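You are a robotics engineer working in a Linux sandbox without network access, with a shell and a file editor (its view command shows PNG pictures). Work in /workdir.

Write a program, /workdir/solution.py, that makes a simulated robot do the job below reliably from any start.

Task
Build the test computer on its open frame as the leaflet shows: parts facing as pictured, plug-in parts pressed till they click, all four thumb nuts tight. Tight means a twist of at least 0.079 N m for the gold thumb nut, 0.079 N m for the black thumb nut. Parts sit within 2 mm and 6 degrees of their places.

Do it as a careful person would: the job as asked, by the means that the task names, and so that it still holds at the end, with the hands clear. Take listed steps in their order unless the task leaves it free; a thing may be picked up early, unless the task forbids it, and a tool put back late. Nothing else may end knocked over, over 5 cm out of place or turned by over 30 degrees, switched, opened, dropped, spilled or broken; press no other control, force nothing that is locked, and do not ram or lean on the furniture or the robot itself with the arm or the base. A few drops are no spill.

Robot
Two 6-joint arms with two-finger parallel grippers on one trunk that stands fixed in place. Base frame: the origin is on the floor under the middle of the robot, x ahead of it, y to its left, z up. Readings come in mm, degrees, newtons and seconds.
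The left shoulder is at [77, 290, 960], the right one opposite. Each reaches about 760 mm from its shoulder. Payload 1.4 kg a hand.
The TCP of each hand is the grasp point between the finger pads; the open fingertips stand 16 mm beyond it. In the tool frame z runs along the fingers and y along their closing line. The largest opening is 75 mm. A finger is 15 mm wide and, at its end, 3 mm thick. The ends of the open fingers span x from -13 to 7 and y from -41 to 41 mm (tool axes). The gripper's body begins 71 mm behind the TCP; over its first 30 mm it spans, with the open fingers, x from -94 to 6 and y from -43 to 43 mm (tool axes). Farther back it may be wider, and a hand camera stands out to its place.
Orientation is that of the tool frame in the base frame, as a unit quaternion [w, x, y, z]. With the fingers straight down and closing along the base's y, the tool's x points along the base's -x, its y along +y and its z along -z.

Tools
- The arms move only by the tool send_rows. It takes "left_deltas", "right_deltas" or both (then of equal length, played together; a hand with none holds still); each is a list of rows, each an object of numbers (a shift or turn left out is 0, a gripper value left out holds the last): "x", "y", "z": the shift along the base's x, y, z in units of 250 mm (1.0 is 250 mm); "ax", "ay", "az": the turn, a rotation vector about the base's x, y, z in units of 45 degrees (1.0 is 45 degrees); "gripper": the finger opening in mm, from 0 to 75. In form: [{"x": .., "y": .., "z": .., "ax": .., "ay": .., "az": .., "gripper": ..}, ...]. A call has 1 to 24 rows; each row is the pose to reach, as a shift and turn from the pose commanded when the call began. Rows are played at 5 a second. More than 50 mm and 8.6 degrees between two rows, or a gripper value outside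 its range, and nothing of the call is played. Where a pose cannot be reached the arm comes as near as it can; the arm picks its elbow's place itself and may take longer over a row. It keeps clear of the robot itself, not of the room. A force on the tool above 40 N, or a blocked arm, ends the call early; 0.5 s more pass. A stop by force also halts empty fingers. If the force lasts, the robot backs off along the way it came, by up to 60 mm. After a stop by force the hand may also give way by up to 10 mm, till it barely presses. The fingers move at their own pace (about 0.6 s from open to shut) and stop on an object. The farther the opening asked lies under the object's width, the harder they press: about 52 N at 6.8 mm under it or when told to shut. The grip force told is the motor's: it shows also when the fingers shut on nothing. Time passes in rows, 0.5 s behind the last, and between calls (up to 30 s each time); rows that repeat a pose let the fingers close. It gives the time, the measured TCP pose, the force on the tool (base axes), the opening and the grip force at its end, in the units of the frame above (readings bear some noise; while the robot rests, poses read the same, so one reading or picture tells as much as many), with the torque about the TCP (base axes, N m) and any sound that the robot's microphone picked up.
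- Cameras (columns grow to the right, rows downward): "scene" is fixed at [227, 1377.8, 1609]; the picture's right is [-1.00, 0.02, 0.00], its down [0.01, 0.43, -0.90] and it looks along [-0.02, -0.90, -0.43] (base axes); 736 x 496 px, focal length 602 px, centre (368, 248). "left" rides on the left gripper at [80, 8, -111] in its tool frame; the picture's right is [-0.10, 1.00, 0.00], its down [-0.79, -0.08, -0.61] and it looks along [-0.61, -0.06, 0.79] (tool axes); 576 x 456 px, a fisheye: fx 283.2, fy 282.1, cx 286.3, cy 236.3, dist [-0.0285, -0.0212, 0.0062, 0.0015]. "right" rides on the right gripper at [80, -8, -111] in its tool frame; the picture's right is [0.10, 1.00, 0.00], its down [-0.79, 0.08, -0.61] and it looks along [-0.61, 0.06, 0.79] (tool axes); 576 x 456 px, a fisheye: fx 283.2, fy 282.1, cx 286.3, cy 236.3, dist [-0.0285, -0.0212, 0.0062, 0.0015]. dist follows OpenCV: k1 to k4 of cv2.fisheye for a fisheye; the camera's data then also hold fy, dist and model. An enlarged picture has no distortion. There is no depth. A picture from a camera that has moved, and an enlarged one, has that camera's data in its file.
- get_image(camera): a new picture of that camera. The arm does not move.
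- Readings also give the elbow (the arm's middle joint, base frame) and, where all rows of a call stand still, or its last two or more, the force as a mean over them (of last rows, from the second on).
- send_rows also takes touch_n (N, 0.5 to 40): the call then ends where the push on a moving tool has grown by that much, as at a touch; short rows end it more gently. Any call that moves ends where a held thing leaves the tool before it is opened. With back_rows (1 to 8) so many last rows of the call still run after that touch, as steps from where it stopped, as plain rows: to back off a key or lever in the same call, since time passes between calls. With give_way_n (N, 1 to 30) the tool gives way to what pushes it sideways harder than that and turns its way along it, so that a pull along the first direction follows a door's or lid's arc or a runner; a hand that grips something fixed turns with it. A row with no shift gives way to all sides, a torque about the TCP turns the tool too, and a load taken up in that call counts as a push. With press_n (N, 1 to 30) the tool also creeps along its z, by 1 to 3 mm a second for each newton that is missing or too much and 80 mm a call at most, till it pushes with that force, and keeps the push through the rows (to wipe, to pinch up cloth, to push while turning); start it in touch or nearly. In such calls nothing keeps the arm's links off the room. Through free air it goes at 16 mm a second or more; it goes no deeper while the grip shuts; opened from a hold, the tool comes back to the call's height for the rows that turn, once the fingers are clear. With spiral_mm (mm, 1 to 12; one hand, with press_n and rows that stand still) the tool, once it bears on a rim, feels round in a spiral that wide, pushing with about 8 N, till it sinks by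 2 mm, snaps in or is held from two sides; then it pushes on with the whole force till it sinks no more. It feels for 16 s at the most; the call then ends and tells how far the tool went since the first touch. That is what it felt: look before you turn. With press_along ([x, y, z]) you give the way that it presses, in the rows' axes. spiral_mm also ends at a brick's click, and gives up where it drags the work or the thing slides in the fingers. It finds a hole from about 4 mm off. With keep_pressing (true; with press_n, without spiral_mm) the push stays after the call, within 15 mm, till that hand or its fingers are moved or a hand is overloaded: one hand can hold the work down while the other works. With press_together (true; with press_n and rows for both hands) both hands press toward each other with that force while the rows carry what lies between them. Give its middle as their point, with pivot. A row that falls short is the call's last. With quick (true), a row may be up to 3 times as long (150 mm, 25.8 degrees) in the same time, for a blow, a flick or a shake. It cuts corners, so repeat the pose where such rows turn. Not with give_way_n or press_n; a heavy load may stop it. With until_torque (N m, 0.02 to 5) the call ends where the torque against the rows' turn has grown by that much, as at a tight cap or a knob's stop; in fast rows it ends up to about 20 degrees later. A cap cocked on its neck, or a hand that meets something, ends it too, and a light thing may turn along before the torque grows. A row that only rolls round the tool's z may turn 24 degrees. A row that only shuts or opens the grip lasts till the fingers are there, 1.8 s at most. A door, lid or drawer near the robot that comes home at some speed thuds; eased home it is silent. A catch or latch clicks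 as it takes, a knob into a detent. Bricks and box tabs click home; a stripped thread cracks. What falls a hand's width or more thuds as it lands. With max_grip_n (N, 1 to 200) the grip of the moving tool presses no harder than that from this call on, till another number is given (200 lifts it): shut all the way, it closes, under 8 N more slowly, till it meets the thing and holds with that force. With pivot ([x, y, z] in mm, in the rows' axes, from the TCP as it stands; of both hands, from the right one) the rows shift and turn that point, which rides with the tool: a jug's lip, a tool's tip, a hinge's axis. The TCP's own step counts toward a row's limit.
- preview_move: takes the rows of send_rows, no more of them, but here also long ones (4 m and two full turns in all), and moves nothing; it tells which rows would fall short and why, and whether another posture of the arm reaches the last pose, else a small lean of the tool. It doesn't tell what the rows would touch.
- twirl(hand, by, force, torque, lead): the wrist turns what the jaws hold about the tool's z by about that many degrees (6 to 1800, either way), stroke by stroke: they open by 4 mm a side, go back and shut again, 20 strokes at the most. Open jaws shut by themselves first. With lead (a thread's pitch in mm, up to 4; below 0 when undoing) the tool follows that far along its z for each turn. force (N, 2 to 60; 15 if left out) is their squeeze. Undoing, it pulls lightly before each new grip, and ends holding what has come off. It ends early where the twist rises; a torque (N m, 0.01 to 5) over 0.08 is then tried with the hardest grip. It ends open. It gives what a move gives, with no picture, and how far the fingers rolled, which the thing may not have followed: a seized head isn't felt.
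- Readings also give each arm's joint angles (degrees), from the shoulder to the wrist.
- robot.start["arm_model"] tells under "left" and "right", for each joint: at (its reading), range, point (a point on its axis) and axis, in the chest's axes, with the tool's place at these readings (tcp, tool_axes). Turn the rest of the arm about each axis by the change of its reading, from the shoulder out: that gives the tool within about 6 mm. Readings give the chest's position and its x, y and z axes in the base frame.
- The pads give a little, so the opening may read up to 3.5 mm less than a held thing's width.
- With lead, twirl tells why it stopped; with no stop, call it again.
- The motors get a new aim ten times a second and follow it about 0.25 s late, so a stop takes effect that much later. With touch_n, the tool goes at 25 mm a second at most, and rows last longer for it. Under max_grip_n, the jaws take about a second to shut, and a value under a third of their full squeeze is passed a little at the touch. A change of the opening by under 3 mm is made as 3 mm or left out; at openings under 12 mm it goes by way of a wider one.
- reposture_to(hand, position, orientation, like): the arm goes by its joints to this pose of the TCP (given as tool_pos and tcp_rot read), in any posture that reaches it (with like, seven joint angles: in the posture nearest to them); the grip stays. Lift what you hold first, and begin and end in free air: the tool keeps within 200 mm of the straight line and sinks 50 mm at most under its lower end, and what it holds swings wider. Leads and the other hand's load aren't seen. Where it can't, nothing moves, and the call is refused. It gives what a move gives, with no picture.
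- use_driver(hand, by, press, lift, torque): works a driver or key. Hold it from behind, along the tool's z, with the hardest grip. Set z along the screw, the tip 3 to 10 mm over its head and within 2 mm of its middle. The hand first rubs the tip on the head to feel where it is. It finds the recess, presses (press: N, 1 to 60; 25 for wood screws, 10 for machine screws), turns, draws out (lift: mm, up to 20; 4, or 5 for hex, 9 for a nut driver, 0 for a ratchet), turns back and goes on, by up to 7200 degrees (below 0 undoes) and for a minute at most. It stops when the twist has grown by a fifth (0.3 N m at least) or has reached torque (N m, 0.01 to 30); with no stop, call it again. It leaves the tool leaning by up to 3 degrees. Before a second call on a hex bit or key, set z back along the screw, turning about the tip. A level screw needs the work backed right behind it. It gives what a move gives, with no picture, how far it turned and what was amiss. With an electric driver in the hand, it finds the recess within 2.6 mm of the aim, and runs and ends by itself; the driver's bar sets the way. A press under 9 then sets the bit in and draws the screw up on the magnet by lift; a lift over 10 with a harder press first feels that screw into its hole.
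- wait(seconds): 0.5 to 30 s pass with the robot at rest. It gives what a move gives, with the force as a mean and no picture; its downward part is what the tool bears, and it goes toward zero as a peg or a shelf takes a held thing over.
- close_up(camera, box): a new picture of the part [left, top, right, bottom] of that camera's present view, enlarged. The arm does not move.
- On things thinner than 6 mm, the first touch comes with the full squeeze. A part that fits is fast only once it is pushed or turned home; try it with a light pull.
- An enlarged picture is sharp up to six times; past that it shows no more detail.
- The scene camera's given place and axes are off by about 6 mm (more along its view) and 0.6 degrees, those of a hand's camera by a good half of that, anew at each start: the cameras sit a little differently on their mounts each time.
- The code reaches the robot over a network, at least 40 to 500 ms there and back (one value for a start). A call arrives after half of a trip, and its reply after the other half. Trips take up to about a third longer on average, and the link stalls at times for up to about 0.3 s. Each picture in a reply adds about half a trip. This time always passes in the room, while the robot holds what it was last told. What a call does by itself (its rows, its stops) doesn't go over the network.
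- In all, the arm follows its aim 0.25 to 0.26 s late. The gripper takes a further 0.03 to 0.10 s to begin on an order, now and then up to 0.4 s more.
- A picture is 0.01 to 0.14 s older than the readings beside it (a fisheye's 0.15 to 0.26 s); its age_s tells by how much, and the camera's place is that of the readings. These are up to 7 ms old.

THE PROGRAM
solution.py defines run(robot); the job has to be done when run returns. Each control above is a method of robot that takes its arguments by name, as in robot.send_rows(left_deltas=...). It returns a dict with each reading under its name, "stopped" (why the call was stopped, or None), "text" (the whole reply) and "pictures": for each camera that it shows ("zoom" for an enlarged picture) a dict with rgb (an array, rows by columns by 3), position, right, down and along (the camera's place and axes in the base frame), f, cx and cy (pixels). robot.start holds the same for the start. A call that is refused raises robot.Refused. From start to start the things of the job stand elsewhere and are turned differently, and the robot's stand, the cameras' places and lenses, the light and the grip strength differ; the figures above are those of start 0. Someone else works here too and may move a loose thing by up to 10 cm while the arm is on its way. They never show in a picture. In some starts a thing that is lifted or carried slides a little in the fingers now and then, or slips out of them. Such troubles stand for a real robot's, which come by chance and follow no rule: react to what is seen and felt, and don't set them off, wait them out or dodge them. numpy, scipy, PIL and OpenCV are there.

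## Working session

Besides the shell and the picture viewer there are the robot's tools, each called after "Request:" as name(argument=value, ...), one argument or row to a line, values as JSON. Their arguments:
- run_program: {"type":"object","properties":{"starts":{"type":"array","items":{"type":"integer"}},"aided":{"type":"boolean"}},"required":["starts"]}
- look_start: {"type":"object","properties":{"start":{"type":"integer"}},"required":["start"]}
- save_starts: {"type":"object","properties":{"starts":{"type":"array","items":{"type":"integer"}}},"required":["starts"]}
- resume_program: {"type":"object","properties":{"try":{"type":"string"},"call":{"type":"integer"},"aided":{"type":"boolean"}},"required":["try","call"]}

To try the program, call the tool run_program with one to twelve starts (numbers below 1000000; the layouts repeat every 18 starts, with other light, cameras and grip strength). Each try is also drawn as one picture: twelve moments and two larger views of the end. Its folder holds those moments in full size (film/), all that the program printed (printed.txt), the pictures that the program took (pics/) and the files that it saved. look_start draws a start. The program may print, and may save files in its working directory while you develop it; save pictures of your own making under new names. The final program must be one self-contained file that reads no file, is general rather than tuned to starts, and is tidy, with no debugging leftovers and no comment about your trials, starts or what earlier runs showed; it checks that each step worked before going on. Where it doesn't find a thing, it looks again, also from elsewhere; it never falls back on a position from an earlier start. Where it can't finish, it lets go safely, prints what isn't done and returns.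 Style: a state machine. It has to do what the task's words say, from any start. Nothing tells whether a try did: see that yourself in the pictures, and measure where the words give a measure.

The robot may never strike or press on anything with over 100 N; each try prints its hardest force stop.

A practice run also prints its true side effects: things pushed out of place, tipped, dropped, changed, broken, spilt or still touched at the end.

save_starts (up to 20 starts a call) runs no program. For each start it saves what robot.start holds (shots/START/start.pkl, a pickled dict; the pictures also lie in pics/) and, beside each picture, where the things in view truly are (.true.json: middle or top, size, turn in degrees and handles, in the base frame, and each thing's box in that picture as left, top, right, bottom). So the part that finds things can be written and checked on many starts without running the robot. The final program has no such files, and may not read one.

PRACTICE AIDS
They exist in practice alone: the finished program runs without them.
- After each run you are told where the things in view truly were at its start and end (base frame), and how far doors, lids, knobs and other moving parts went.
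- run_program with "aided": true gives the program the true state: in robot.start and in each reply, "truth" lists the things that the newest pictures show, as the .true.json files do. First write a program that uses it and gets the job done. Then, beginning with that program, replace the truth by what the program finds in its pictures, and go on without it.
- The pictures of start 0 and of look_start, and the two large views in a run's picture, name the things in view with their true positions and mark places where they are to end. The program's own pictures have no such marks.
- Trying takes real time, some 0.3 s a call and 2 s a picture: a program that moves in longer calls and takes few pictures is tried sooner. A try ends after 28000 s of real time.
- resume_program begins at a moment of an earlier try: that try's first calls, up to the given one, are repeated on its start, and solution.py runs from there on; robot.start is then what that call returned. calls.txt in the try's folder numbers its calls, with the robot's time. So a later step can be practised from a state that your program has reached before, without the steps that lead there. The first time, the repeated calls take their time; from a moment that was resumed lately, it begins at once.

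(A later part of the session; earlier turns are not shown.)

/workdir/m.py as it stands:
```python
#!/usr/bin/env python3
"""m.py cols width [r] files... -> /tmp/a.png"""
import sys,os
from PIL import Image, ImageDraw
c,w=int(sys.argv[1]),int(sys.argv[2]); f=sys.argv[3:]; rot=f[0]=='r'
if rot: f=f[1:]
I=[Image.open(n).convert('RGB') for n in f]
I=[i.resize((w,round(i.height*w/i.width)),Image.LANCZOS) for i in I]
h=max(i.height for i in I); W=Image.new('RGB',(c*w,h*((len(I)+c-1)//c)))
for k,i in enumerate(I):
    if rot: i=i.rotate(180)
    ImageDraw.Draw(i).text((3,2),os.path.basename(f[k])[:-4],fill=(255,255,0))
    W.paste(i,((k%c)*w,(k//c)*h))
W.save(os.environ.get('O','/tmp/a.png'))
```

```bash
cd /workdir; sed -n 305,370p src/i_skills.py; cat src/g_sight.py
```

```text
        arm.push(arm.tool, np.zeros(3), tips)
        self.withdraw(arm, 45.0)
        thing.put(move.place, variances((8, 8, 1.0, 1.5, 1.5, 10)))
        if not self.scene.look_at(arm, thing, least=0.47):
            thing.forget()

    def shove(self, move, thing):
        """Pushes a thing along from the side with the shut fingertips."""
        arm, tips = move.arm, np.array([0.0, 0.0, TIP])
        self.make_way(arm)
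        arm.grip(0)
        self.go(arm, raised(thing.pose @ move.grasp, self.headroom(thing, move.grasp)))
        if not self.find_again(arm, thing):
            return
        start = thing.pose @ move.grasp
        self.settle(arm, lambda: raised(start, 12.0), 10.0 * UP)
        arm.slide(start, 4.0)
        arm.haul(arm.line(start, shifted(start, move.shift)), 1.2 * unit(move.shift), tips)
        trace("shoved", move.shift, apply(arm.tool, tips) - apply(start, tips), arm.force)
        arm.slide(shifted(arm.tool, -3.0 * unit(move.shift)), 3.0)
        self.withdraw(arm, self.headroom(thing, move.grasp) + 10.0)
        arm.grip(75)
        thing.put(move.place, variances((8, 8, 2.0, 3.0, 3.0, 10)))
        if not self.scene.look_at(arm, thing, least=0.5):
            thing.forget()

    def tip_up(self, move, thing):
        """Pushes the flat fan against a tray's edge and rolls it up on end over that edge."""
        arm, wall, tips = move.arm, move.place, np.array([0.0, 0.0, TIP])
        tools, forces = tipping_path(move.grasp)
        self.make_way(arm)
        arm.grip(move.opening)
        self.go(arm, raised(wall @ shifted(tools[0], (-22, 0, 0)), 40.0))
        if not self.find_again(arm, thing):
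            return
        outermost = apply(inverse(wall) @ thing.pose, thing.shape.corners)[:, 0].min()
        arm.approach(wall @ shifted(tools[0], (outermost + 76.0, 0, 0)), 25.0 * UP)
        tools, forces = wall @ tools, forces @ wall[:3, :3].T
        arm.haul(arm.line(arm.tool, tools[0]), 0.5 * forces[0], tips)
        arm.push(tools[0], forces[0], tips)
        trace("against", (inverse(tools[0]) @ arm.tool)[:3, 3], arm.force)
        arm.haul([arm.calibration.exact(tool) for tool in tools], forces, tips)
        trace("tipped", (inverse(tools[-1]) @ arm.tool)[:3, 3], arm.force)
        arm.push(arm.tool, np.zeros(3), tips)
        self.withdraw(arm, 45.0)
        arm.grip(75)
        thing.put(wall @ pose((8.5, 0, 40), rz(0 if thing.pose[2, 0] > 0 else 180)), variances((3, 5, 2, 3, 5, 4), wall[:3, :3]))
        if not self.scene.look_at(arm, thing, least=0.47):
            thing.forget()

    def find_again(self, arm, thing):
        """Whether a thing on the bench still lies much as it did."""
        before = thing.pose
        if not self.scene.look_at(arm, thing, SETTLED, NUDGED, 0.38):
            thing.forget()
        return thing.local is not None and gap(before, thing.pose)[0] < 15

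    def ease(self, arm):
        arm.push(arm.tool, -2.0 * UP, apply(arm.load.local, arm.load.shape.middle), 3)

    def withdraw(self, arm, height=40.0):
        arm.slide(raised(arm.tool, height), 8.0)

    # ---- fitting

    def place(self, seat):


# --------------------------------------------------------------------- scene

def in_holder(name, height=5.0, axes=None):
    return pose(np.add(RACK_AT, (*HOLDERS[name][:2], height)), axes)


STORED = [("mainboard", pose((0, 0, 21.6)), (1.5, 1.5, 0.3, 0.3, 0.3, 1.0)),
          ("processor", pose((-150, 60, 16)), (4, 4, 0.3, 0.5, 0.5, 7)),
          ("contact frame", pose((-150, -35, 16)), (8, 5, 1.5, 1, 8, 3)),
          ("memory", in_holder("near memory", 4, ry(3.4)), (0.5, 0.5, 0.5, 0.4, 3, 0.4)),
          ("memory", in_holder("far memory", 4, ry(-3.4)), (0.5, 0.5, 0.5, 0.4, 3, 0.4)),
          ("power module", in_holder("power", 4), (0.5, 0.5, 0.5, 2, 0.5, 0.7)),
          ("drive", in_holder("drive", 4), (0.5, 1.0, 0.5, 2, 0.5, 0.7)),
          ("card", in_holder("card", 4), (0.5, 1.0, 0.5, 3, 0.5, 0.5)),
          ("cooler", in_holder("cooler", 4), (1, 1, 0.5, 1, 1, 1)),
          ("fan", in_holder("fan", 44), (1, 1, 0.5, 1, 2, 1))]
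LANDMARKS = (("mainboard",), ("memory", "power module", "drive", "card"))
LOOSE = ["frame", "heat sink", "gold nut", "gold nut", "button", "black nut", "black nut"]
STILL, STANDING = np.zeros((6, 6)), variances((0.1, 0.1, 0.02, 0.02, 0.02, 0.05))
SETTLED, NUDGED = variances((0.8, 0.8, 0.1, 0.2, 0.2, 1.5)), variances((6.0, 6.0, 0.2, 0.1, 0.1, 4.0))
SLIDING, SLIPPED = variances((0.15, 0.05, 0.15, 0.08, 0.3, 0.08)), variances((5.0, 0.7, 5.0, 2.0, 14.0, 2.0))
UNSURE, TOPPLED = variances((1.5, 0.1, 1.5, 0.3, 1.5, 0.3)), variances((3.0, 3.0, 3.0, 6.0, 6.0, 5.0))
LYING, TILTED = np.array([1.0, 1.0, 0.3, 0.5, 0.5, 1.0]), np.array([1.0, 1.0, 4.0, 8.0, 8.0, 1.0])


def across_sight(view, point):
    return np.linalg.svd((point - view.eye[:3, 3])[None])[2][1:]


def along_to(origin, ray, height):
    """Where a ray comes to a height."""
    return origin + ray * (height - origin[2]) / ray[2]


def settled(kind, frame, floor):
    """The resting pose into which a thing falls from a pose close to it."""
    best = None
    for rest, k in itertools.product(kind.rests, range(kind.repeats)):
        rest = rest @ pose(axes=rz(360 * k / kind.repeats))
        swing = frame[:3, :3] @ rest[:3, :3].T
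        if best is None or swing[2, 2] > best[0]:
            best = swing[2, 2], pose(axes=rz(heading(swing))) @ rest
    lowest = kind.shape.corners[apply(frame, kind.shape.corners)[:, 2].argmin()]
    return shifted(best[1], np.r_[(apply(frame, lowest) - apply(best[1], lowest))[:2], floor])


class Scene:
    """The bench and all that is on it, kept up to date from the hands' pictures."""

    def __init__(self, robot):
        self.belief = Belief()
        self.arms = [Arm(robot, side, self.belief) for side in ("left", "right")]
        common = np.zeros((6, len(self.belief.covariance)))
        for arm in self.arms:
            common[:, arm.calibration.slot][:, Calibration.STAND] = lever(pose((500, 0, BENCH_TOP)), arm.chain.base).T
        self.belief.covariance += common.T @ variances((40, 40, 8, 0.7, 0.7, 2.5)) @ common
        self.kinds = catalogue()
        self.mat = mat_model()
        self.bench = Thing("bench", Kind(joined([(self.mat, pose()), *trays()]), MAT, 0.0), self.belief)
        stocks = [[(self.kinds[name].shape, stored) for name, stored, _ in STORED if name in names] for names in LANDMARKS]
        self.landmarks = [Thing("tray", Kind(joined([tray, *stock]), TRAY, 0.0), self.belief) for tray, stock in zip(trays(), stocks)]
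        self.fingers = Thing("fingers", Kind(hand_shape(75.0), FINGER, 0.0), self.belief)
        self.things = [Thing(name, self.kinds[name], self.belief) for name in [entry[0] for entry in STORED] + LOOSE]
        self.computer = self.named("frame")[0]

    def named(self, name):
        return [thing for thing in self.things if thing.name == name]

    def placed(self):
        return [thing for thing in self.things if thing.local is not None]

    def homes(self, thing):
        return [self.bench.pose @ stored for name, stored, _ in STORED if name == thing.name]

    def grounded(self, thing):
        """A thing's pose, raised out of the mat or tray if it has been measured a little too low."""
        floor = min(self.bare.heights(thing.middle), BENCH_TOP + 4.0)
        return raised(thing.pose, max(floor - apply(thing.pose, thing.shape.corners)[:, 2].min(), 0.0))

    def is_loose(self, thing):
        """Whether a thing is out of the places in the trays."""
        return not any(gap(home, thing.pose)[0] < 25 and lean(thing.pose) < 25 for home in self.homes(thing))

    def bare(self):
        return Relief([(self.bench.shape, self.bench.pose)])

    def relief(self, *without, extra=()):
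        things = [(thing.shape, thing.pose) for thing in self.placed() if thing.hand is None and thing not in without]
        return Relief([*things, *extra], self.bare)

    def scenery(self, *without):
        """Shapes and poses of all that a camera may see."""
        hands = [(hand_shape(round(arm.opening, 1)), arm.tool) for arm in self.arms if self.fingers not in without]
        if any(thing in self.landmarks for thing in without):
            return [(self.mat, self.bench.pose), *hands]
        return [(thing.shape, thing.pose) for thing in [self.bench, *self.placed()]
                if thing.local is not None and thing not in without] + hands

    # ---- measuring

    def match(self, arm, view, thing, change=STILL):
        """Fits a thing to a picture, as widely as the doubt about it and a change since the last look ask."""
        view.eye = arm.eye
        middle, radius = thing.middle, min(thing.shape.radius, 150.0)
        own = thing.rows(middle)[:, thing.slot]
        rows = thing.rows(middle) - arm.calibration.eye_rows(arm.posture, middle)
        sight = middle - view.eye[:3, 3]
        noise = variances([0.08] * 3 + [math.degrees(0.08 / radius)] * 3) + own @ change @ own.T
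        noise[:3, :3] += np.outer(sight, sight) * (0.14 / radius + 1.0 / radius ** 2) ** 2
        match = Match([view], thing.shape, thing.pose, self.belief.doubt(rows) + noise, self.scenery(thing)).solve()
        match.rows, match.change, match.colours = rows, change, match.colouring()
        match.quality = math.sqrt(match.support * match.colours) * (match.count >= 8)
        match.good = match.quality >= np.interp(min(match.doubt, 0.6 * match.moved + 0.5), (1.0, 4.0), (0.3, 0.42)) and match.surprise < 7.0
        return match

    def adopt(self, thing, match):
        self.belief.loosen(thing, match.change)
        self.belief.learn(match.rows, match.prior, match.twist, match.covariance)

    def measure(self, arm, view, thing, change=STILL, upset=None, least=0.0):
        """Measures a thing that may have moved a little or, if that fits clearly better, a good deal."""
        match = self.match(arm, view, thing, change)
        if upset is not None and (match.quality < 0.62 or match.surprise > 4.0):
            wide = self.match(arm, view, thing, upset)
            match = wide if wide.good and (wide.quality > match.quality + 0.06 or not match.good) else match
        good = match.good and match.quality >= least
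        trace("measure", thing.name + "*" * (match.change is upset), match, good, view, self)
        if good and not (thing.hand is arm and thing.seen and match.moved < 0.1):
            self.adopt(thing, match)
            view.eye, thing.seen = arm.eye, True
        return good

    def exposure(self, view, thing, frame=None):
        """The share of a thing that is in a picture and not hidden."""
        points = apply(thing.pose if frame is None else frame, thing.shape.edges.mean(1)[::len(thing.shape.edges) // 60 + 1])
        reach = np.linalg.norm(points - view.eye[:3, 3], axis=1)
        depth = cast(self.scenery(thing), view.eye[:3, 3], unit(points - view.eye[:3, 3]))[0]
        return np.mean(view.shows(view.project(points)) & (depth > reach - 5))

    def zoom(self, arm, points, margin=10.0):
        """An enlarged picture of some points and their surroundings."""
        lens = arm.lens
        lens.eye = arm.eye
        pixels = lens.project(np.asarray(points))
        low, high = pixels.min(0), pixels.max(0)
        least = max(48.0 * (lens.rays((low + high) / 2) @ lens.eye[:3, 2]) ** 2, 16.0)
        half = min(max((high - low).max() / 2 + margin / lens.grain(np.mean(points, axis=0)), least), 200.0)
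        middle = np.clip((low + high) / 2, half + 1, lens.size - half - 1)
        return self.picture(arm, [*(middle - half), *(middle + half)])

    def picture(self, arm, box=None):
        """A new picture, with its exposure and tint set by what is known to be in it."""
        view = arm.picture(box)
        if arm.oriented:
            pixels = np.stack(np.meshgrid(*(np.linspace(4, size - 5, 24) for size in view.size)), -1).reshape(-1, 2)
            _, colour, normal, _ = cast(self.scenery(), view.eye[:3, 3], view.rays(pixels))
            expected, seen = shaded(colour, normal), sample(view.blurred(1.5), pixels)
            good = ~np.isnan(expected[:, 0]) & (likeness(seen, expected) > 0.25) & view.shows(pixels)
            if good.sum() > 40:
                view.rgb, view.blurs = view.rgb * np.float32(np.median((expected[good] + 5) / (seen[good] + 5), axis=0)), {}
        return view

    def look_at(self, arm, thing, change=STILL, upset=None, least=0.0):
        """Measures a thing in an enlarged picture."""
        doubt = self.belief.doubt(thing.rows(thing.middle) - arm.calibration.eye_rows(arm.posture, thing.middle)) + change
        margin = (8.0 if upset is None else 14.0) + min(1.5 * math.sqrt(np.trace(doubt[:3, :3])), 30.0)
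        return self.measure(arm, self.zoom(arm, apply(thing.pose, thing.shape.corners), margin), thing, change, upset, least)

    # ---- getting to know the cameras and the bench

    def calibrate(self, arm):
        """Learns from the fingers how the camera sits, and from the mat how it tints."""
        view = arm.picture()
        pixels = np.stack(np.meshgrid(*(np.arange(0, size, 4) for size in view.size)), -1).reshape(-1, 2)
        colours = sample(view.rgb, pixels[view.rays(pixels)[:, 2] < -0.5])
        mat = colours[likeness(colours, np.array(MAT, float)) > 0.5]
        if len(mat) > 200:
            arm.gain = arm.gain * MAT / np.median(mat, axis=0)
        self.fingers.shape = hand_shape(round(arm.opening, 1))
        self.fingers.put(pose(), STILL, arm)
        tips = [(x, y * (arm.opening / 2 + 10), z) for x, z in ((7, TIP), (-30, -20)) for y in (-1, 1)]
        return self.measure(arm, self.zoom(arm, apply(arm.tool, tips)), self.fingers)

    def orient(self, arm):
        """Finds the trays in an arm's first pictures, with the help of the parts stored on them."""
        view, board = arm.picture(), self.kinds["mainboard"]
        if self.bench.local is None:
            arm.oriented = any(self.try_bench(arm, view, pixel) for pixel in self.spots(view, board, board.marks[0], None))
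            for thing, (_, stored, spread) in zip(self.things, STORED if arm.oriented else ()):
                thing.put(self.bench.pose @ stored, variances(spread))
            return
        for tray in sorted(self.landmarks, key=lambda tray: view.grain(tray.middle)):
            view.eye = arm.eye
            if self.exposure(view, tray) > 0.75 and view.grain(tray.middle) < 1.7:
                arm.oriented |= self.look_at(arm, tray, least=0.55)

    def try_bench(self, arm, view, pixel):
        """Takes a green patch for the mainboard on its tray, and sees whether that fits."""
        stored, before = STORED[0][1], self.belief.covariance.copy()
        point = view.on_level(pixel, BENCH_TOP + stored[2, 3])
        for thing in (self.bench, *self.landmarks):
            thing.put(pose(point - stored[:3, 3]), STILL)
        self.belief.tie(across_sight(view, point) @ arm.calibration.eye_rows(arm.posture, point)[:3], np.eye(2) * 20.0 ** 2)
        if not self.look_at(arm, self.landmarks[0], least=0.58):
            self.bench.local, self.belief.covariance = None, before
            return False
        offset = arm.calibration.values[:3] * (1, 1, 0)
        for thing in (self.bench, *self.landmarks):
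            thing.local = shifted(thing.local, -offset)
        for each in self.arms:
            each.calibration.values[:3] -= offset
        return True

    # ---- finding things

    def ground(self, view):
        """For a grid of pixels: the colours expected, and where nothing new can be made out."""
        grid = np.stack(np.meshgrid(*(np.arange(0, size, 2) for size in view.size)), -1)
        x, y, _ = np.moveaxis(apply(inverse(self.bench.pose), view.on_level(grid, BENCH_TOP + 20)), -1, 0)
        inside = (x > BENCH_X[0] - 60) & (x < 330) & (y > BENCH_Y[0] - 50) & (y < BENCH_Y[1] + 30) & view.shows(grid)
        expected = np.full((*inside.shape, 3), np.nan)
        _, colour, normal, _ = cast(self.scenery(), view.eye[:3, 3], view.rays(grid[inside]))
        expected[inside] = shaded(colour, normal)
        return expected

    def spots(self, view, kind, mark, expected):
        """Pixels where a patch of a telling colour shows that nothing known accounts for, the likeliest first."""
        seen = view.blurred(0.7)[::2, ::2]
        like = likeness(seen, mark.colour)
        if expected is not None and kind.shape.radius < 20:
            like = np.maximum(like, likeness(seen, 0.75 * mark.colour + 0.25 * expected))
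        mask = like > 0.4
        if expected is not None:
            known = np.isnan(expected[..., 0]) | (likeness(np.nan_to_num(expected), mark.colour) > 0.4)
            mask &= (like > likeness(seen, expected)) & ~known
        size = 1 + 2 * (kind.shape.radius > 40)
        mask = cv2.morphologyEx(mask.astype(np.uint8), cv2.MORPH_OPEN, np.ones((2, 2) if size == 1 else (size, size)))
        mask = cv2.morphologyEx(mask, cv2.MORPH_CLOSE, np.ones((size, size)))
        _, _, stats, centres = cv2.connectedComponentsWithStats(mask)
        found = []
        for cells, pixel in zip(stats[1:, cv2.CC_STAT_AREA], 2 * centres[1:]):
            area = cells * (2 * view.grain(view.on_level(pixel, BENCH_TOP + 10))) ** 2
            if 0.1 * mark.patch < area < min(6 * kind.shape.radius ** 2, 12 * mark.patch) and view.rays(pixel)[2] < -0.25:
                found.append((abs(math.log(area / mark.patch)), pixel))
        return [pixel for _, pixel in sorted(found, key=lambda entry: entry[0])]

    def clues(self, view, thing, expected):
        """Marks and pixels worth a closer look. A thing that was lost may show any of its colours, not far from where it was."""
        kind = thing.kind
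        if thing.last is None:
            return [(kind.marks[0], pixel) for pixel in self.spots(view, kind, kind.marks[0], expected)[:4]]
        found = [(gap(pose(view.on_level(pixel, BENCH_TOP + 10)), thing.last)[0] + 25 * rank, mark, pixel)
                 for mark in kind.marks for rank, pixel in enumerate(self.spots(view, kind, mark, expected))]
        return [(mark, pixel) for far, mark, pixel in sorted(found, key=lambda entry: entry[0])[:5] if far < 400 or kind.shape.radius < 20]

    def support(self, point):
        """Height of what lies under a point."""
        fixed = [(thing.shape, thing.pose) for thing in (self.bench, self.computer) if thing.local is not None]
        offsets = np.array([(0, 0, 0), (4, 0, 0), (-4, 0, 0), (0, 4, 0), (0, -4, 0)])
        drops = [cast(fixed, np.r_[point[:2], BENCH_TOP + 300] + offset, -UP[None])[0][0] for offset in offsets]
        return BENCH_TOP + 300 - min(np.median(drops), 300.0)

    def resting(self, kind, mark, origin, ray):
        """Poses on level ground that put a coloured patch on a ray, each with the rank of the side that it rests on."""
        for rank, rest in enumerate(kind.rests):
            height = apply(rest, mark.at)[2]
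            floor = self.support(along_to(origin, ray, BENCH_TOP + height))
            for yaw in range(0, 360 // kind.repeats if abs(rest[2, 2]) > 0.99 else 360, 30):
                frame = pose(axes=rz(yaw)) @ rest
                yield shifted(frame, along_to(origin, ray, floor + height) - apply(frame, mark.at)), rank

    def guesses(self, view, thing, mark, ray, ground):
        """Rated poses that put a coloured patch near a ray: the best ones, and the best on each side."""
        kind, origin, others = thing.kind, view.eye[:3, 3], self.scenery(thing)
        random = np.random.default_rng(0)

        def best_near(frame, spread):
            jitter = random.normal(size=(48, 6)) * (*[0.1 * kind.shape.radius + 0.5] * 2, 0, 0, 0, 8) * spread
            frames = twisted(frame, apply(frame, kind.shape.middle), jitter * (np.arange(48) > 0)[:, None])
            frames = frames if ground is None else ground.draped(kind, frames, ray)
            scores = Pattern(view, kind.shape, frames[0], others).rate(frames)
            return scores.max(), frames[scores.argmax()]

        rated = [(*best_near(frame, 1.0), rank) for frame, rank in self.resting(kind, mark, origin, ray)]
        rated.sort(key=lambda entry: -entry[0] * (1.0 if entry[2] == 0 else 0.96))
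        ranks = [rank for *_, rank in rated]
        rated = [entry[:2] for k, entry in enumerate(rated) if k < 3 or ranks[:k].count(ranks[k]) < 1 + (len(kind.rests) < 4)]
        for spread in () if ground is None else (1.2, 0.6):
            rated = [best_near(frame, spread) for _, frame in rated]
        return sorted(rated, key=lambda entry: -entry[0])[:8]

    def try_pose(self, arm, view, thing, frame, spread):
        """Fits a thing from a guess that was read off this picture. Gives the fit and the belief that goes with it."""
        before = self.belief.covariance.copy()
        thing.put(frame, variances(spread * (80, 80, 1, 1, 1, 10)))
        rows = thing.rows(thing.middle) - arm.calibration.eye_rows(arm.posture, thing.middle)
        self.belief.tie(across_sight(view, thing.middle) @ rows[:3], np.eye(2) * (0.06 * thing.shape.radius + 0.6) ** 2)
        match = self.match(arm, view, thing)
        match.belief, self.belief.covariance, thing.local = self.belief.covariance, before, None
        return match

    def identify(self, arm, view, thing, mark, pixel):
        """Looks whether a coloured patch is the thing, and how it lies. One that was lost may lean on something."""
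        ray, ground = view.rays(pixel), None if thing.last is None else self.relief()
        guesses = self.guesses(view, thing, mark, ray, ground)
        if guesses[0][0] < 0.25:
            return False
        if thing.shape.radius < 90 * view.grain(guesses[0][1][:3, 3]):
            view = self.zoom(arm, apply(guesses[0][1], thing.shape.corners), 0.5 * thing.shape.radius)
            guesses = self.guesses(view, thing, mark, ray, ground)
            if guesses[0][0] < 0.35:
                return False
        frames = [frame for _, frame in guesses]
        return self.recognise(arm, view, thing, frames, 30 < thing.shape.radius < 120)

    def recognise(self, arm, view, thing, frames, tilted):
        """Takes the thing to be where it best fits a picture from some guesses, if it fits well."""
        spreads = [TILTED if tilted or gap(frame, settled(thing.kind, frame, 0.0))[1] > 3 else LYING for frame in frames]
        best = max((self.try_pose(arm, view, thing, frame, spread) for frame, spread in zip(frames, spreads)),
                   key=lambda match: match.quality + 0.03 * (lean(match.frame) < 30))
        good = best.quality >= (0.56 if thing.shape.radius < 20 else 0.52) and self.exposure(view, thing, best.frame) > 0.65
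        trace("identify", thing.name, best, good, view, self)
        if good:
            self.belief.covariance, thing.local, thing.hand, thing.seen = best.belief, best.guess, None, True
            self.adopt(thing, best)
        return good

    def look_back(self, arm, thing):
        """Looks closely for a lost thing: as it last stood, back in its holder, and anywhere near."""
        view = self.zoom(arm, [(*thing.last[:2, 3], BENCH_TOP + 15)], thing.shape.radius + 50.0)
        frames = [home for home in self.homes(thing) if all(gap(home, other.pose)[0] > 10 for other in self.placed())]
        points = apply(thing.last, thing.kind.skin)
        fall = max((points[:, 2] - self.relief().heights(points)).min(), 0.0)
        frames = [frame for frame in frames + [raised(thing.last, -fall)] * int(fall < 25) if self.exposure(view, thing, frame) > 0.65]
        if not (frames and self.recognise(arm, view, thing, frames, True)):
            self.find_missing(arm, view)

    def plainly_shown(self, view, thing):
        return view.grain(thing.middle) < 0.25 + 0.1 * min(thing.shape.radius, 14.0) and self.exposure(view, thing) > 0.7

    def looks_right(self, view, thing):
        """Whether the colours in a wide picture are much as the thing should make them."""
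        jitter = np.random.default_rng(0).normal(size=(60, 6)) * (2.5, 2.5, 0.5, 0, 0, 1)
        pattern = Pattern(view, thing.shape, thing.pose, self.scenery(thing))
        return pattern.rate(twisted(thing.pose, thing.middle, jitter)).max() > 0.42

    def scan(self, arm):
        """Takes a wide picture, checks what is known against it and looks in it for what is missing."""
        view = self.picture(arm)
        for thing in sorted(self.things, key=lambda thing: -thing.shape.radius):
            if thing.local is not None and thing.hand is None and self.plainly_shown(view, thing):
                if not (thing.seen and self.looks_right(view, thing)):
                    if not self.look_at(arm, thing, SETTLED if thing.seen else STILL, NUDGED if thing.seen else None, 0.38):
                        thing.forget()
                    view.eye = arm.eye
        self.find_missing(arm, view)

    def find_missing(self, arm, view):
        expected = None
        for thing in sorted(self.things, key=lambda thing: -thing.shape.radius):
            if thing.local is None:
                expected = self.ground(view) if expected is None else expected
                if any(self.identify(arm, view, thing, *clue) for clue in self.clues(view, thing, expected)):
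                    expected, view.eye = None, arm.eye
```

```bash
cd /workdir; awk '/checkpoint 4[6-9][0-9]/{f=1} f{print} /checkpoint 6[0-9][0-9]/{exit}' runs/050_start25/printed.txt | cut -c1-190 | head -150; cat dev/trace.py
```

```text
== checkpoint 472 tighten black nut t=1124 real=1363
strokes left -1.0 230
stroke 0.21 0.01 12.5 [ 0.27 -0.15 -1.32] 
stroke 0.91 0.02 12.7 [-0.24 -1.35 -1.22] 
stroke 0.57 0.0 12.7 [ 0.28 -0.86 -1.21] 
stroke 0.58 0.01 12.5 [ 0.07 -0.46 -1.51] 
stroke 0.53 0.01 12.7 [-0.34 -1.04 -0.93] 
stroke 0.74 -0.03 12.7 [-0.03 -1.06 -0.32] 
stroke 0.25 -0.01 12.5 [ 0.15 -0.64 -0.53] 
stroke 0.7 0.03 12.7 [ 0.29 -0.47 -0.11] 
stroke 0.96 0.05 12.7 [ 0.77 -0.58 -0.8 ] 
stroke 1.72 0.16 12.7 [-0.05 -0.96 -0.03] 
stroke 1.73 0.26 13.0 [0.66 0.45 0.36] 
== checkpoint 499 check black nut t=1221 real=1515
131 meas frame         ok  q0.55 s0.58 c0.53 n318 su0.8 tw[ 0.  -0.2  0.6  0.  -0.   0.1] @[468.5 205.6 740.7]
132 meas black nut     ok  q0.40 s0.42 c0.38 n326 su1.0 tw[ 1.1  1.   2.7 -0.1  0.2  0. ] @[484.9 172.5 777.8]
inspect [-0.08  0.07] 0.11 0.11
choose power module pick right 15.19 21.5 [ 0.71 -0.02 -0.71] [ 467.33 -170.35  743.9 ]
== checkpoint 501 pick power module t=1223 real=1519
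133 meas power module  ok  q0.59 s0.54 c0.64 n327 su0.8 tw[ 0.4 -1.3 -1.  -0.4  0.3 -0.6] @[ 467.6 -171.8  742.9]
134 meas power module  ok  q0.50 s0.42 c0.61 n163 su0.9 tw[-0.6 -0.7 -0.6 -0.1  0.1 -0. ] @[ 466.8 -171.3  743.2]
close_on miss [-1.32  0.8   0.63]
gripped 8.1 8.1
choose power module deliver right 13.05 21.5 [ 0.71 -0.02 -0.71] [463.25 149.94 763.36]
== checkpoint 510 deliver power module t=1249 real=1541
witness [ -7.82  36.69  75.68  71.52  63.44 -99.07]
135 meas frame         ok  q0.64 s0.62 c0.67 n352 su1.8 tw[ 2.  -1.3 -0.6 -0.2 -0.1 -0.1] @[470.4 204.4 739.5]
136 meas power module  ok  q0.56 s0.49 c0.63 n165 su0.8 tw[ 0.8 -0.1  0.3 -0.2  0.3 -0.1] @[461.5 149.6 790.6]
137 meas frame         ok  q0.61 s0.63 c0.59 n378 su1.5 tw[-0.6 -0.7  0.5  0.1  0.1 -0. ] @[467.9 205.1 740.6]
138 meas power module  ok  q0.58 s0.52 c0.65 n646 su1.3 tw[ 0.3 -0.9 -0.9 -0.3 -0.9  0.4] @[461.9 148.5 789.7]
139 meas frame         ok  q0.60 s0.58 c0.62 n323 su0.7 tw[ 0.1 -0.2 -0.1 -0.1  0.   0. ] @[468.7 205.5 740. ]
140 meas power module  ok  q0.49 s0.43 c0.56 n159 su1.3 tw[ 0.   0.1  0.3 -0.1  0.3 -0.1] @[462.8 149.9 776.7]
141 meas frame         ok  q0.60 s0.62 c0.58 n348 su0.8 tw[ 0.1 -0.1  0.1  0.1  0.  -0. ] @[468.7 205.6 740.2]
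142 meas power module  ok  q0.57 s0.53 c0.62 n537 su1.1 tw[-0.   0.5  0.  -0.1 -0.4  0.5] @[463.  150.3 776.7]
hover [-0.68  0.33] 13.06 13.19 [-0.06 -0.02  0.15 -0.27 -0.06 -0.06]
lower [-0.19  0.16] [8.95 9.1 ] [-1.9 -2.5  2. ] 
bear 4.0 [-0.22 -0.13] [7.62 7.66] [-0.4  1.6  3.4] 
lower [0.35 0.07] [7.37 7.85] [-1.3  0.   4.2] 
bear 6.0 [-1.08  0.05] [6.14 6.48] [ 0.2 -0.6  5.3] 
bear 12.0 [-3.16 -1.22] [2.05 2.06] [ 0.9 -0.5  9.1] 
bear 14.88 [-2.76 -1.91] [0.74 0.79] [ 0.1  0.2 15. ] 
witness None
143 meas frame         ok  q0.60 s0.60 c0.61 n312 su1.8 tw[ 0.8 -1.  -0.5 -0.1  0.1 -0.1] @[469.4 204.6 739.7]
144 meas power module  ok  q0.50 s0.44 c0.58 n145 su1.2 tw[ 0.1 -0.1  0.2 -0.   0.4 -0.2] @[463.6 149.8 769.4]
145 meas frame         ok  q0.58 s0.61 c0.55 n357 su0.8 tw[-0.   0.1 -0.1  0.1  0.   0. ] @[468.7 205.7 740. ]
146 meas power module  ok  q0.57 s0.56 c0.59 n496 su0.9 tw[ 0.   0.6  0.2 -0.1 -0.2  0.4] @[463.6 150.3 769.6]
in touch [ 0.02 -0.13] [5.65 6.23]
== checkpoint 529 check power module t=1295 real=1654
147 meas frame         ok  q0.61 s0.61 c0.61 n348 su0.9 tw[-0.1  0.6  0.6  0.1 -0.1  0. ] @[468.7 206.2 740.7]
148 meas power module  ok  q0.60 s0.57 c0.62 n313 su2.0 tw[ 0.3 -0.2  2.9  0.4  0.1 -1. ] @[463.9 149.6 769.1]
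149 meas frame         ok  q0.59 s0.62 c0.57 n355 su0.4 tw[-0.  -0.1 -0.1  0.   0.   0. ] @[468.7 205.5 740.1]
150 meas power module  ok  q0.57 s0.50 c0.66 n608 su1.2 tw[-0.4 -1.  -0.5  0.  -0.1  0.2] @[463.4 148.6 768.7]
inspect [-0.24  0.37] 5.98 6.07
== checkpoint 532 press power module t=1296 real=1661
151 meas frame         ok  q0.67 s0.65 c0.69 n398 su1.7 tw[ 0.6  1.3 -0.3  0.2 -0.   0.1] @[469.3 206.9 739.9]
152 meas power module  ok  q0.55 s0.43 c0.69 n536 su0.7 tw[ 0.  -0.  -0.1  0.  -0.   0.3] @[463.7 149.7 769.2]
press 14.0 [-0.78 -2.42  4.62] [-0.2   0.29 -0.08] [-0.2 -0.3 12. ] 
press 21.0 [-0.74 -4.64  2.41] [-1.01 -0.01  0.01] [ 0.1 -0.9 19.4] 
press 27.0 [-2.42 -4.3   0.01] [-0.92  0.23 -0.07] [ 0.1 -1.1 25.7] 
press 31.0 [-3.37 -4.49 -4.01] [-0.74  0.86  0.01] [-1.6 -1.7 29.9] 
press 35.0 [-3.58 -4.36 -5.6 ] [-0.82  0.78  0.01] [ 0.4 -2.  34.7] 
== checkpoint 547 check power module t=1333 real=1726
153 meas frame         ok  q0.66 s0.64 c0.69 n394 su1.3 tw[0.3 0.9 0.  0.1 0.  0.1] @[469.2 206.7 740.2]
154 meas power module* ok  q0.57 s0.45 c0.73 n576 su1.8 tw[-0.  -1.8  5.1  5.8 -0.8  2.6] @[464.2 149.9 771.4]
inspect [0.33 1.17] 7.14 8.66
== checkpoint 549 press power module t=1335 real=1729
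155 meas frame         ok  q0.64 s0.64 c0.64 n393 su0.9 tw[-0.4  0.6  0.   0.1  0.  -0. ] @[468.6 206.4 740.1]
156 meas power module* ok  q0.56 s0.52 c0.61 n419 su1.0 tw[-0.1 -0.4 -1.9  1.6 -2.4 -3. ] @[465.  150.  769.3]
press 14.0 [-1.28 -3.01  4.1 ] [-0.16 -0.09 -0.37] [-0.4 -1.3 12.6] 
press 21.0 [-0.57 -3.8   2.29] [-0.16  0.02 -0.25] [-1.1 -1.3 18.8] 
press 27.0 [-0.27 -4.08  0.69] [-0.15  0.02 -0.25] [-0.9 -0.7 26.3] 
press 31.0 [-1.79 -3.14 -0.79] [-0.04  0.02 -0.36] [-1.9 -1.5 30.6] 
press 35.0 [-3.38 -2.71 -5.41] [ 0.09  0.47 -0.37] [-1.1 -0.3 34.1] 
   #562 send_rows [] stopped in row 3 (left hand): the force on the tool passed its limit at 44 N (the readings are from after the stop); the commanded pose is now the measured one []
== checkpoint 565 check power module t=1368 real=1798
157 meas frame         ok  q0.62 s0.63 c0.61 n387 su0.8 tw[-0.1  0.4  0.1  0.  -0.   0. ] @[468.9 206.3 740.2]
158 meas power module* ok  q0.65 s0.61 c0.70 n533 su1.7 tw[ 0.9 -2.8  1.5  8.5  0.5  0.3] @[464.6 149.9 767.9]
inspect [0.73 0.2 ] 3.69 5.43
== checkpoint 567 press power module t=1369 real=1802
159 meas frame         ok  q0.61 s0.61 c0.61 n357 su2.5 tw[-1.6  0.7 -0.6 -0.2  0.4 -0.2] @[467.1 206.5 739.6]
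160 meas power module  ok  q0.66 s0.68 c0.65 n396 su1.5 tw[-0.8  0.4  1.3  0.  -0.  -0.2] @[463.7 150.5 769.2]
press 14.0 [ 0.26 -4.69  4.08] [-0.39 -0.54 -0.25] [-1.4 -1.7 11.8] 
press 21.0 [ 0.34 -5.76  2.35] [-0.56 -0.36 -0.32] [-0.6 -1.4 17.9] 
press 27.0 [-1.18 -5.61 -0.09] [-0.63  0.04 -0.32] [-0.2 -2.3 24.6] 
press 31.0 [-2.18 -5.28 -2.51] [-0.46  0.37 -0.26] [ 0.2 -3.  29.5] 
press 34.55 [-3.18 -5.25 -5.73] [-0.37  0.76 -0.28] [-0.6 -1.2 31.2] 
   #580 send_rows [] stopped in row 2 (left hand): the force on the tool passed its limit at 42 N (the readings are from after the stop); the commanded pose is now the measured one []
== checkpoint 583 check power module t=1403 real=1859
161 meas frame         ok  q0.53 s0.57 c0.49 n351 su1.1 tw[-0.4  0.4 -0.3 -0.1  0.1  0.1] @[468.4 206.4 739.8]
162 meas power module  BAD q0.17 s0.16 c0.19 n370 su1.3 tw[ 0.   0.3  1.7 -0.   0.9 -0.1] @[463.5 150.5 768. ]
163 meas frame         ok  q0.61 s0.64 c0.58 n359 su1.2 tw[-0.1  0.1 -0.2 -0.1  0.   0. ] @[468.8 206.1 739.9]
164 meas power module  BAD q0.18 s0.17 c0.20 n344 su1.3 tw[-0.1  0.3  1.9  0.1  0.8 -0.1] @[463.5 150.6 768.3]
Trouble in 'check': the power module does not sit right
== checkpoint 586 recover power module t=1405 real=1865
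== checkpoint 587 search power module t=1410 real=1868
165 iden power module  BAD q0.42 s0.47 c0.38 n467 su3.2 tw[-9.5 -2.4  5.3  0.7 -2.6  0.7] @[465.2 110.1 782.6]
166 iden power module  BAD q0.34 s0.36 c0.32 n461 su1.8 tw[-0.5  3.9  0.2  0.7  6.1 -2.4] @[457.2 105.3 772.5]
167 iden power module  BAD q0.23 s0.15 c0.34 n687 su0.7 tw[-0.2  1.4 -0.7 -1.4  0.3 -2.5] @[510.6 197.6 790.8]
168 iden power module  BAD q0.32 s0.36 c0.28 n206 su2.3 tw[ -4.4  -1.3  -1.   -0.3 -10.3  -0.1] @[462.7 148.8 765.6]
169 iden power module  BAD q0.36 s0.45 c0.28 n255 su2.3 tw[-2.7 -0.9 -3.2 12.3  3.  -0.1] @[460.8 144.1 783.3]
170 iden power module  BAD q0.45 s0.50 c0.41 n325 su3.1 tw[ 2.1  6.  -0.  13.5  5.4 -2.9] @[465.7 108.7 775.8]
171 iden power module  BAD q0.29 s0.20 c0.42 n396 su1.3 tw[ 0.5  2.7 -4.9  1.5 -3.2  0.1] @[404.2 188.5 764.8]
172 iden power module  BAD q0.36 s0.32 c0.42 n497 su1.7 tw[ -0.2   1.3  -4.1 -10.2   0.2  -3.9] @[389.2 177.9 774.3]
173 iden power module  BAD q0.24 s0.17 c0.34 n572 su1.4 tw[-0.9 -0.1 -2.5  4.8  6.   2.5] @[488.8 179.3 792.6]
== checkpoint 596 search power module t=1414 real=1911
174 iden power module  BAD q0.39 s0.32 c0.48 n563 su1.3 tw[ 0.7 -3.6 -0.1  2.5  4.6  5. ] @[535.8   9.  802.1]
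175 iden power module  BAD q0.43 s0.34 c0.54 n543 su1.4 tw[ 1.6 -3.3  0.2 -0.6  1.2  8.9] @[527.8  28.  798. ]
176 iden power module  BAD q0.48 s0.49 c0.47 n731 su2.2 tw[-4.7 -1.3  0.6  0.6  9.2  0.4] @[570.3  -1.2 810.4]
177 iden power module  BAD q0.38 s0.31 c0.47 n779 su1.2 tw[ 1.5 -3.2 -1.5  2.   5.1  8.2] @[571.1   9.6 820.2]
178 iden power module  BAD q0.27 s0.21 c0.33 n390 su1.7 tw[-0.5 -2.5  2.8 -6.9 -1.2  0.6] @[463.7 145.5 769.4]
179 iden power module  BAD q0.29 s0.25 c0.33 n220 su0.8 tw[-0.4 -0.4 -1.2 -4.9  2.4 -2.9] @[423.2 190.8 768.4]
180 iden power module  BAD q0.24 s0.11 c0.52 n214 su0.7 tw[ 0.2  1.6  0.4 -2.3  2.1  2.6] @[374.4  57.6 741.5]
181 iden power module  BAD q0.39 s0.37 c0.41 n233 su2.6 tw[ 3.3  0.8  1.4 -2.2 16.4 -3.1] @[500.6 245.9 798.4]
182 iden power module  BAD q0.23 s0.13 c0.41 n508 su5.0 tw[  9.1  -7.7  -4.   11.1   8.2 -15.4] @[504.5 205.9 770.3]
183 iden power module  BAD q0.20 s0.12 c0.32 n245 su0.6 tw[ 0.2  0.7 -1.4 -2.7 -1.6 -1. ] @[473.6 233.3 773.8]
== checkpoint 604 search power module t=1441 real=1958
import pickle, time, os
np.set_printoptions(linewidth=200,suppress=True,precision=2)
TR={'n':0,'save':True,'dir':'.','quiet':False}
def overlay(view,things,others=(),most=1500):
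    im=np.ascontiguousarray(np.clip(view.rgb,0,255).astype(np.uint8))
    for k,(sh,T) in enumerate(things):
        o=Outline(view,sh,T,others,most)
        for p,w in zip(view.project(apply(T,o.points)),o.weight):
            cv2.circle(im,(int(round(p[0]*8)),int(round(p[1]*8))),6,(255,0,255) if w==1 else (255,255,0) if w>.5 else (0,255,255),-1,cv2.LINE_AA,3)
    return im
def trace(what,*a):
    if what in('measure','identify'):
        name,m,good,view,scene=a; TR['n']+=1
        if not TR['quiet']: print('%03d %s %-13s %s q%.2f s%.2f c%.2f n%d su%.1f tw%s @%s'%(TR['n'],what[:4],name,'ok ' if good else 'BAD',m.quality,m.support,m.colours,m.count,m.surprise,m.twist.round(1),m.frame[:3,3].round(1)))
        if TR['save']:
            im=overlay(view,[(m.shape,m.frame)],m.others)[::-1,::-1].copy()
            cv2.putText(im,'%d %s %.2f'%(TR['n'],name,m.quality),(4,18),0,.6,(0,255,0) if good else (255,0,0),2)
            cv2.imwrite(os.path.join(TR['dir'],'m%03d.jpg'%TR['n']),im[...,::-1],[cv2.IMWRITE_JPEG_QUALITY,88])
    elif not TR['quiet']: print(what,*[np.round(x,2) if isinstance(x,(np.ndarray,float)) else x for x in a])
```

```bash
cd /workdir/runs/050_start25; ../../m.py 4 440 m142.jpg m146.jpg m150.jpg m152.jpg m154.jpg m156.jpg m158.jpg m160.jpg m162.jpg m165.jpg m166.jpg m170.jpg; cd /workdir; grep -n "power" -A14 src/d_models.py | sed -n 1,70p; cat src/d_parts.py | sed -n 1,114p
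```

```text
131:def power_model():
132-    cans = [rod(-17.9 - 8.2 * k, 1.6, 7.3, (4.6, 22.4), SILVER, pose(axes=ry(90)), sides=10) for k in range(3)]
133-    choke = [(-21, 11.2), (1, 11.2), (2.4, 12.6), (2.4, 35), (1, 36.4), (-21, 36.4), (-22.4, 35), (-22.4, 12.6)]
134-    return Shape([box((-25, 25), (-4, 4), (0, 11), WHITE), box((-24, 24), (-4.05, -2.3), (11, 38), (175, 148, 50)),
135-                  Solid(*(level(choke, y)[:, [0, 2, 1]] for y in (-2.3, 4.2)), GREY), *cans])
136-
137-
138-def drive_model():
139-    return Shape([box((-35, 35), (-3.5, 3.5), (0, 8), BLACK), box((-35, 35), (-3.5, 3.5), (8, 100), (70, 126, 130)),
140-                  box((-35.3, -20.1), (-3.8, 3.8), (94.3, 100.1), SNOW),
141-                  box((-28.2, 28.2), (-3.55, 0), (31.5, 79.6), SNOW),
142-                  box((-28.2, 28.2), (-3.55, 0), (79.6, 92), (225, 125, 45))])
143-
144-
145-def card_model():
--
185:           "power": (-93.2, -87.2, 57.3, 15, 13.2), "drive": (32, -33, 77, 14.3, 24.4),
186-           "card": (52, -97.3, 92, 8.3, 12.3), "fan": (-11.2, 60, 32, 87, 15.8), "cooler": (102, 60, 44, 44, 14.7)}
187-
188-
189-def rack_model():
190-    """The tray with the upright holders. Origin: on the bench under its middle."""
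191-    solids = [box((-141, 141), (-119.7, 119.7), (0, 4), TRAY)]
192-    for x, y, length, width, height in HOLDERS.values():
193-        solids += well(x, y, (length, width), (4, height), 3, TRAY, BEVEL)
194-    return Shape(solids)
195-
196-
197-MAT, BENCH_TOP = (110, 138, 152), 740.0
198-BENCH_X, BENCH_Y, RACK_AT = (-240.0, 560.0), (-780.0, 175.0), (-51.9, -535.0, 0.0)
199-


# --------------------------------------------------------------------- kinds

class Pinch:
    """Two opposite faces for the fingers: their middle, the direction across them and their measures."""

    def __init__(self, middle, across, width, length, height, bites=(7.0, 13.0, 22.0), up=UP):
        self.middle, self.across, self.width = np.array(middle, float), np.array(across, float), width
        self.face = np.array([np.cross(up, across), up], float)
        self.size, self.bites = np.array([length, height], float), bites


class Mark:
    """A telling colour of a shape, where it is and about how much of it shows."""

    def __init__(self, shape, colour):
        marked = [solid for solid in shape.solids if np.abs(solid.colour - colour).max() < 25]
        areas = np.array([ConvexHull(solid.corners).area for solid in marked])
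        self.colour, self.patch = colour, min(areas.sum() / 4, 1.5 * shape.radius ** 2)
        self.at = marked[areas.argmax()].corners.mean(0) if areas.max() > 0.4 * areas.sum() else shape.middle


class Kind:
    """A sort of thing: its shape, telling colours, weight in newtons, how often it repeats round z and where to press it."""

    def __init__(self, shape, colours, weight, pinches=(), repeats=1, centre=None, rests=None, crown=(0, 0)):
        self.shape, self.weight, self.pinches, self.repeats = shape, weight, pinches, repeats
        self.marks = [Mark(shape, colour) for colour in np.reshape(colours, (-1, 3)).astype(float)]
        self.centre = shape.middle if centre is None else np.array(centre, float)
        self.rests = rests or self.find_rests()
        above = np.array([(*crown, 150.0)]) + [(x, y, 0) for x in (-3, 0, 3) for y in (-3, 0, 3)]
        self.crown = np.array([*crown, 150 - min(150, *(shape.cast(point, -UP[None])[0][0] for point in above))])

    def skin(self):
        """Points on its outside, for checking that it is carried clear."""
        hull = ConvexHull(self.shape.corners)
        sides = self.shape.corners[np.vstack([hull.simplices[:, :2], hull.simplices[:, 1:], hull.simplices[:, ::2]])]
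        points = np.vstack([self.shape.corners[hull.vertices], points_along(sides, 6.0)[0]])
        return points[spaced(points, range(len(points)), 9.0, 400)]

    def stands(self):
        """The poses in which it may be left. A small thing may also be left leaning, to fall onto its foot."""
        turns = [pose(axes=rz(angle)) for angle in range(0, 360, 360 // min(self.repeats, 4))]
        stands = [rest @ each for rest in self.rests for each in ([pose()] if rest[2, 2] > 0.99 else turns) if rest[2, 2] > -0.9]
        leaning = [pose(axes=turn(21.0 * rz(angle)[:, 0])) for angle in range(0, 360, 90) if self.shape.radius < 20]
        return stands, [raised(frame, -apply(frame, self.shape.corners)[:, 2].min()) for frame in leaning]

    def find_rests(self):
        """The poses in which it lies firmly on a level top, upright ones first."""
        hull = ConvexHull(self.shape.corners)
        rests, seen = [], []
        for plane in sorted(hull.equations, key=lambda plane: plane[2]):
            down = plane[:3]
            key = np.r_[down[2], math.hypot(*down[:2]) * np.exp(1j * self.repeats * math.atan2(down[1], down[0]))]
            if any(np.abs(key - other).max() < 0.1 for other in seen):
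                continue
            hinge = np.cross(down, -UP) if abs(down[2]) < 0.9999 else np.array([1.0, 0.0, 0.0])
            rest = pose(axes=turn(unit(hinge) * math.degrees(math.acos(np.clip(-down[2], -1, 1)))))
            centre, corners = apply(rest, self.centre), apply(rest, self.shape.corners)
            floor = corners[:, 2].min()
            foot = cv2.convexHull(corners[corners[:, 2] < floor + 0.1, :2].astype(np.float32))
            if cv2.pointPolygonTest(foot, tuple(centre[:2]), True) > 0.09 * (centre[2] - floor):
                seen.append(key)
                rests.append(shifted(rest, (-centre[0], -centre[1], -floor)))
        return rests


ALONG_X, ALONG_Y = (1, 0, 0), (0, 1, 0)


def square_pinches(width, zs):
    return [Pinch((0, 0, sum(zs) / 2), across, width, width, zs[1] - zs[0]) for across in (ALONG_X, ALONG_Y)]


def nut_kind(colour):
    pinches = [Pinch((0, 0, 6.8), rz(angle)[:, 0], 13.5, 13.5, 13.5, (7.0, 10.0)) for angle in range(0, 180, 15)]
    return Kind(nut_model(colour), colour, 0.1, pinches, 16)


def catalogue():
    spacers = [Pinch((x, y, PLATE_TOP + 5), rz(angle)[:, 0], 8.5, 9, 10, (7.5,)) for x, y in STUDS for angle in (0, 60, 120)]
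    cooler = [Pinch((0, 0, 70.6), ALONG_X, 35.8, 79.8, 70.3), *square_pinches(37, (0, 13)),
              *(Pinch((0, y, 70.6), UP, 70.3, 50, 35.8, (9.0, 13.0), ALONG_X) for y in (-6, 0, 6)),
              *(Pinch((x, side * 41.8, 39), ALONG_Y, 3, 26, 14, (10.0, 12.0)) for x in (-28, -30, -32) for side in (1, -1))]
    card = [Pinch((-11, 7.5, 41), ALONG_Y, 16.7, 109, 50), Pinch((-11, 8.3, 41.1), UP, 49.8, 50, 15, (11.0,), ALONG_Y),
            Pinch((0, 0, 34), UP, 68, 50, 3.4, (6.2,), ALONG_Y)]
    processor = [*(Pinch((0, 0, 2.3), across, 40, 26, 4.7, (4.0,)) for across in (ALONG_X, ALONG_Y)),
                 Pinch((0, 0, 2.35), UP, 4.7, 37, 37, (11.0,), ALONG_X)]
    contact_frame = [Pinch((0, 0, 3.5), ALONG_X, 54, 50, 7, (6.0, 8.0)),
                     *(Pinch((0, side * 45, 3.5), ALONG_X, 18, 12, 7, (6.0, 8.0)) for side in (1, -1)),
                     *(Pinch((side * 23, 0, 3.5), UP, 7, 50, 8, (9.0,), ALONG_X) for side in (1, -1))]
    return {
        "frame": Kind(frame_model(), (60, 61, 61), 24.0, spacers),
        "mainboard": Kind(board_model(), GREEN, 3.4, [Pinch((-53.5, 0, 3.5), ALONG_X, 27.3, 50, 7, (6.0,))], centre=(15, 0, 5)),
        "gold nut": nut_kind(GOLD),
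        "black nut": nut_kind(BLACK),
        "processor": Kind(processor_model(), (SILVER, GREEN, SCARLET), 0.3, processor),
        "contact frame": Kind(contact_frame_model(), RED, 0.3, contact_frame, 2),
        "heat sink": Kind(heat_sink_model(), (34, 57, 96), 0.1, square_pinches(20, (0, 17.9)), 4, (0, 0, 7)),
        "power module": Kind(power_model(), ((175, 148, 50), GREY), 0.3, [Pinch((-8, 0.2, 24), ALONG_Y, 8.1, 30, 25),
                                                                          Pinch((0, 0, 5.5), ALONG_X, 50, 8, 11, (6.5,))]),
        "memory": Kind(memory_model(), (94, 72, 140), 0.3, [Pinch((0, 0, 20), ALONG_X, 7, 129, 24),
                                                            Pinch((0, 0, 16.4), UP, 32.8, 50, 6.8, (5.8,), ALONG_X)]),
        "cooler": Kind(cooler_model(), (COPPER, BLACK), 2.5, cooler, centre=(-3, 0, 52)),
        "fan": Kind(fan_model(), (46, 48, 48), 0.8, [Pinch((0, 0, 0), ALONG_X, 25, 80, 80)],
                    rests=[pose((0, 0, 40)), *(pose((0, 0, 12.5), ry(angle)) for angle in (90, -90))]),
        "button": Kind(button_model(), BLACK, 0.1, square_pinches(16, (0.8, 17.1)), 4),
        "drive": Kind(drive_model(), (70, 126, 130), 0.6, [Pinch((0, 0, 50), ALONG_Y, 7, 70, 100),
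                                                           Pinch((0, 0, 40), ALONG_X, 70, 7, 50, (6.0,))]),
        "card": Kind(card_model(), ((128, 60, 62), BLACK), 1.5, card, crown=(0, 9.5)),
    }
```

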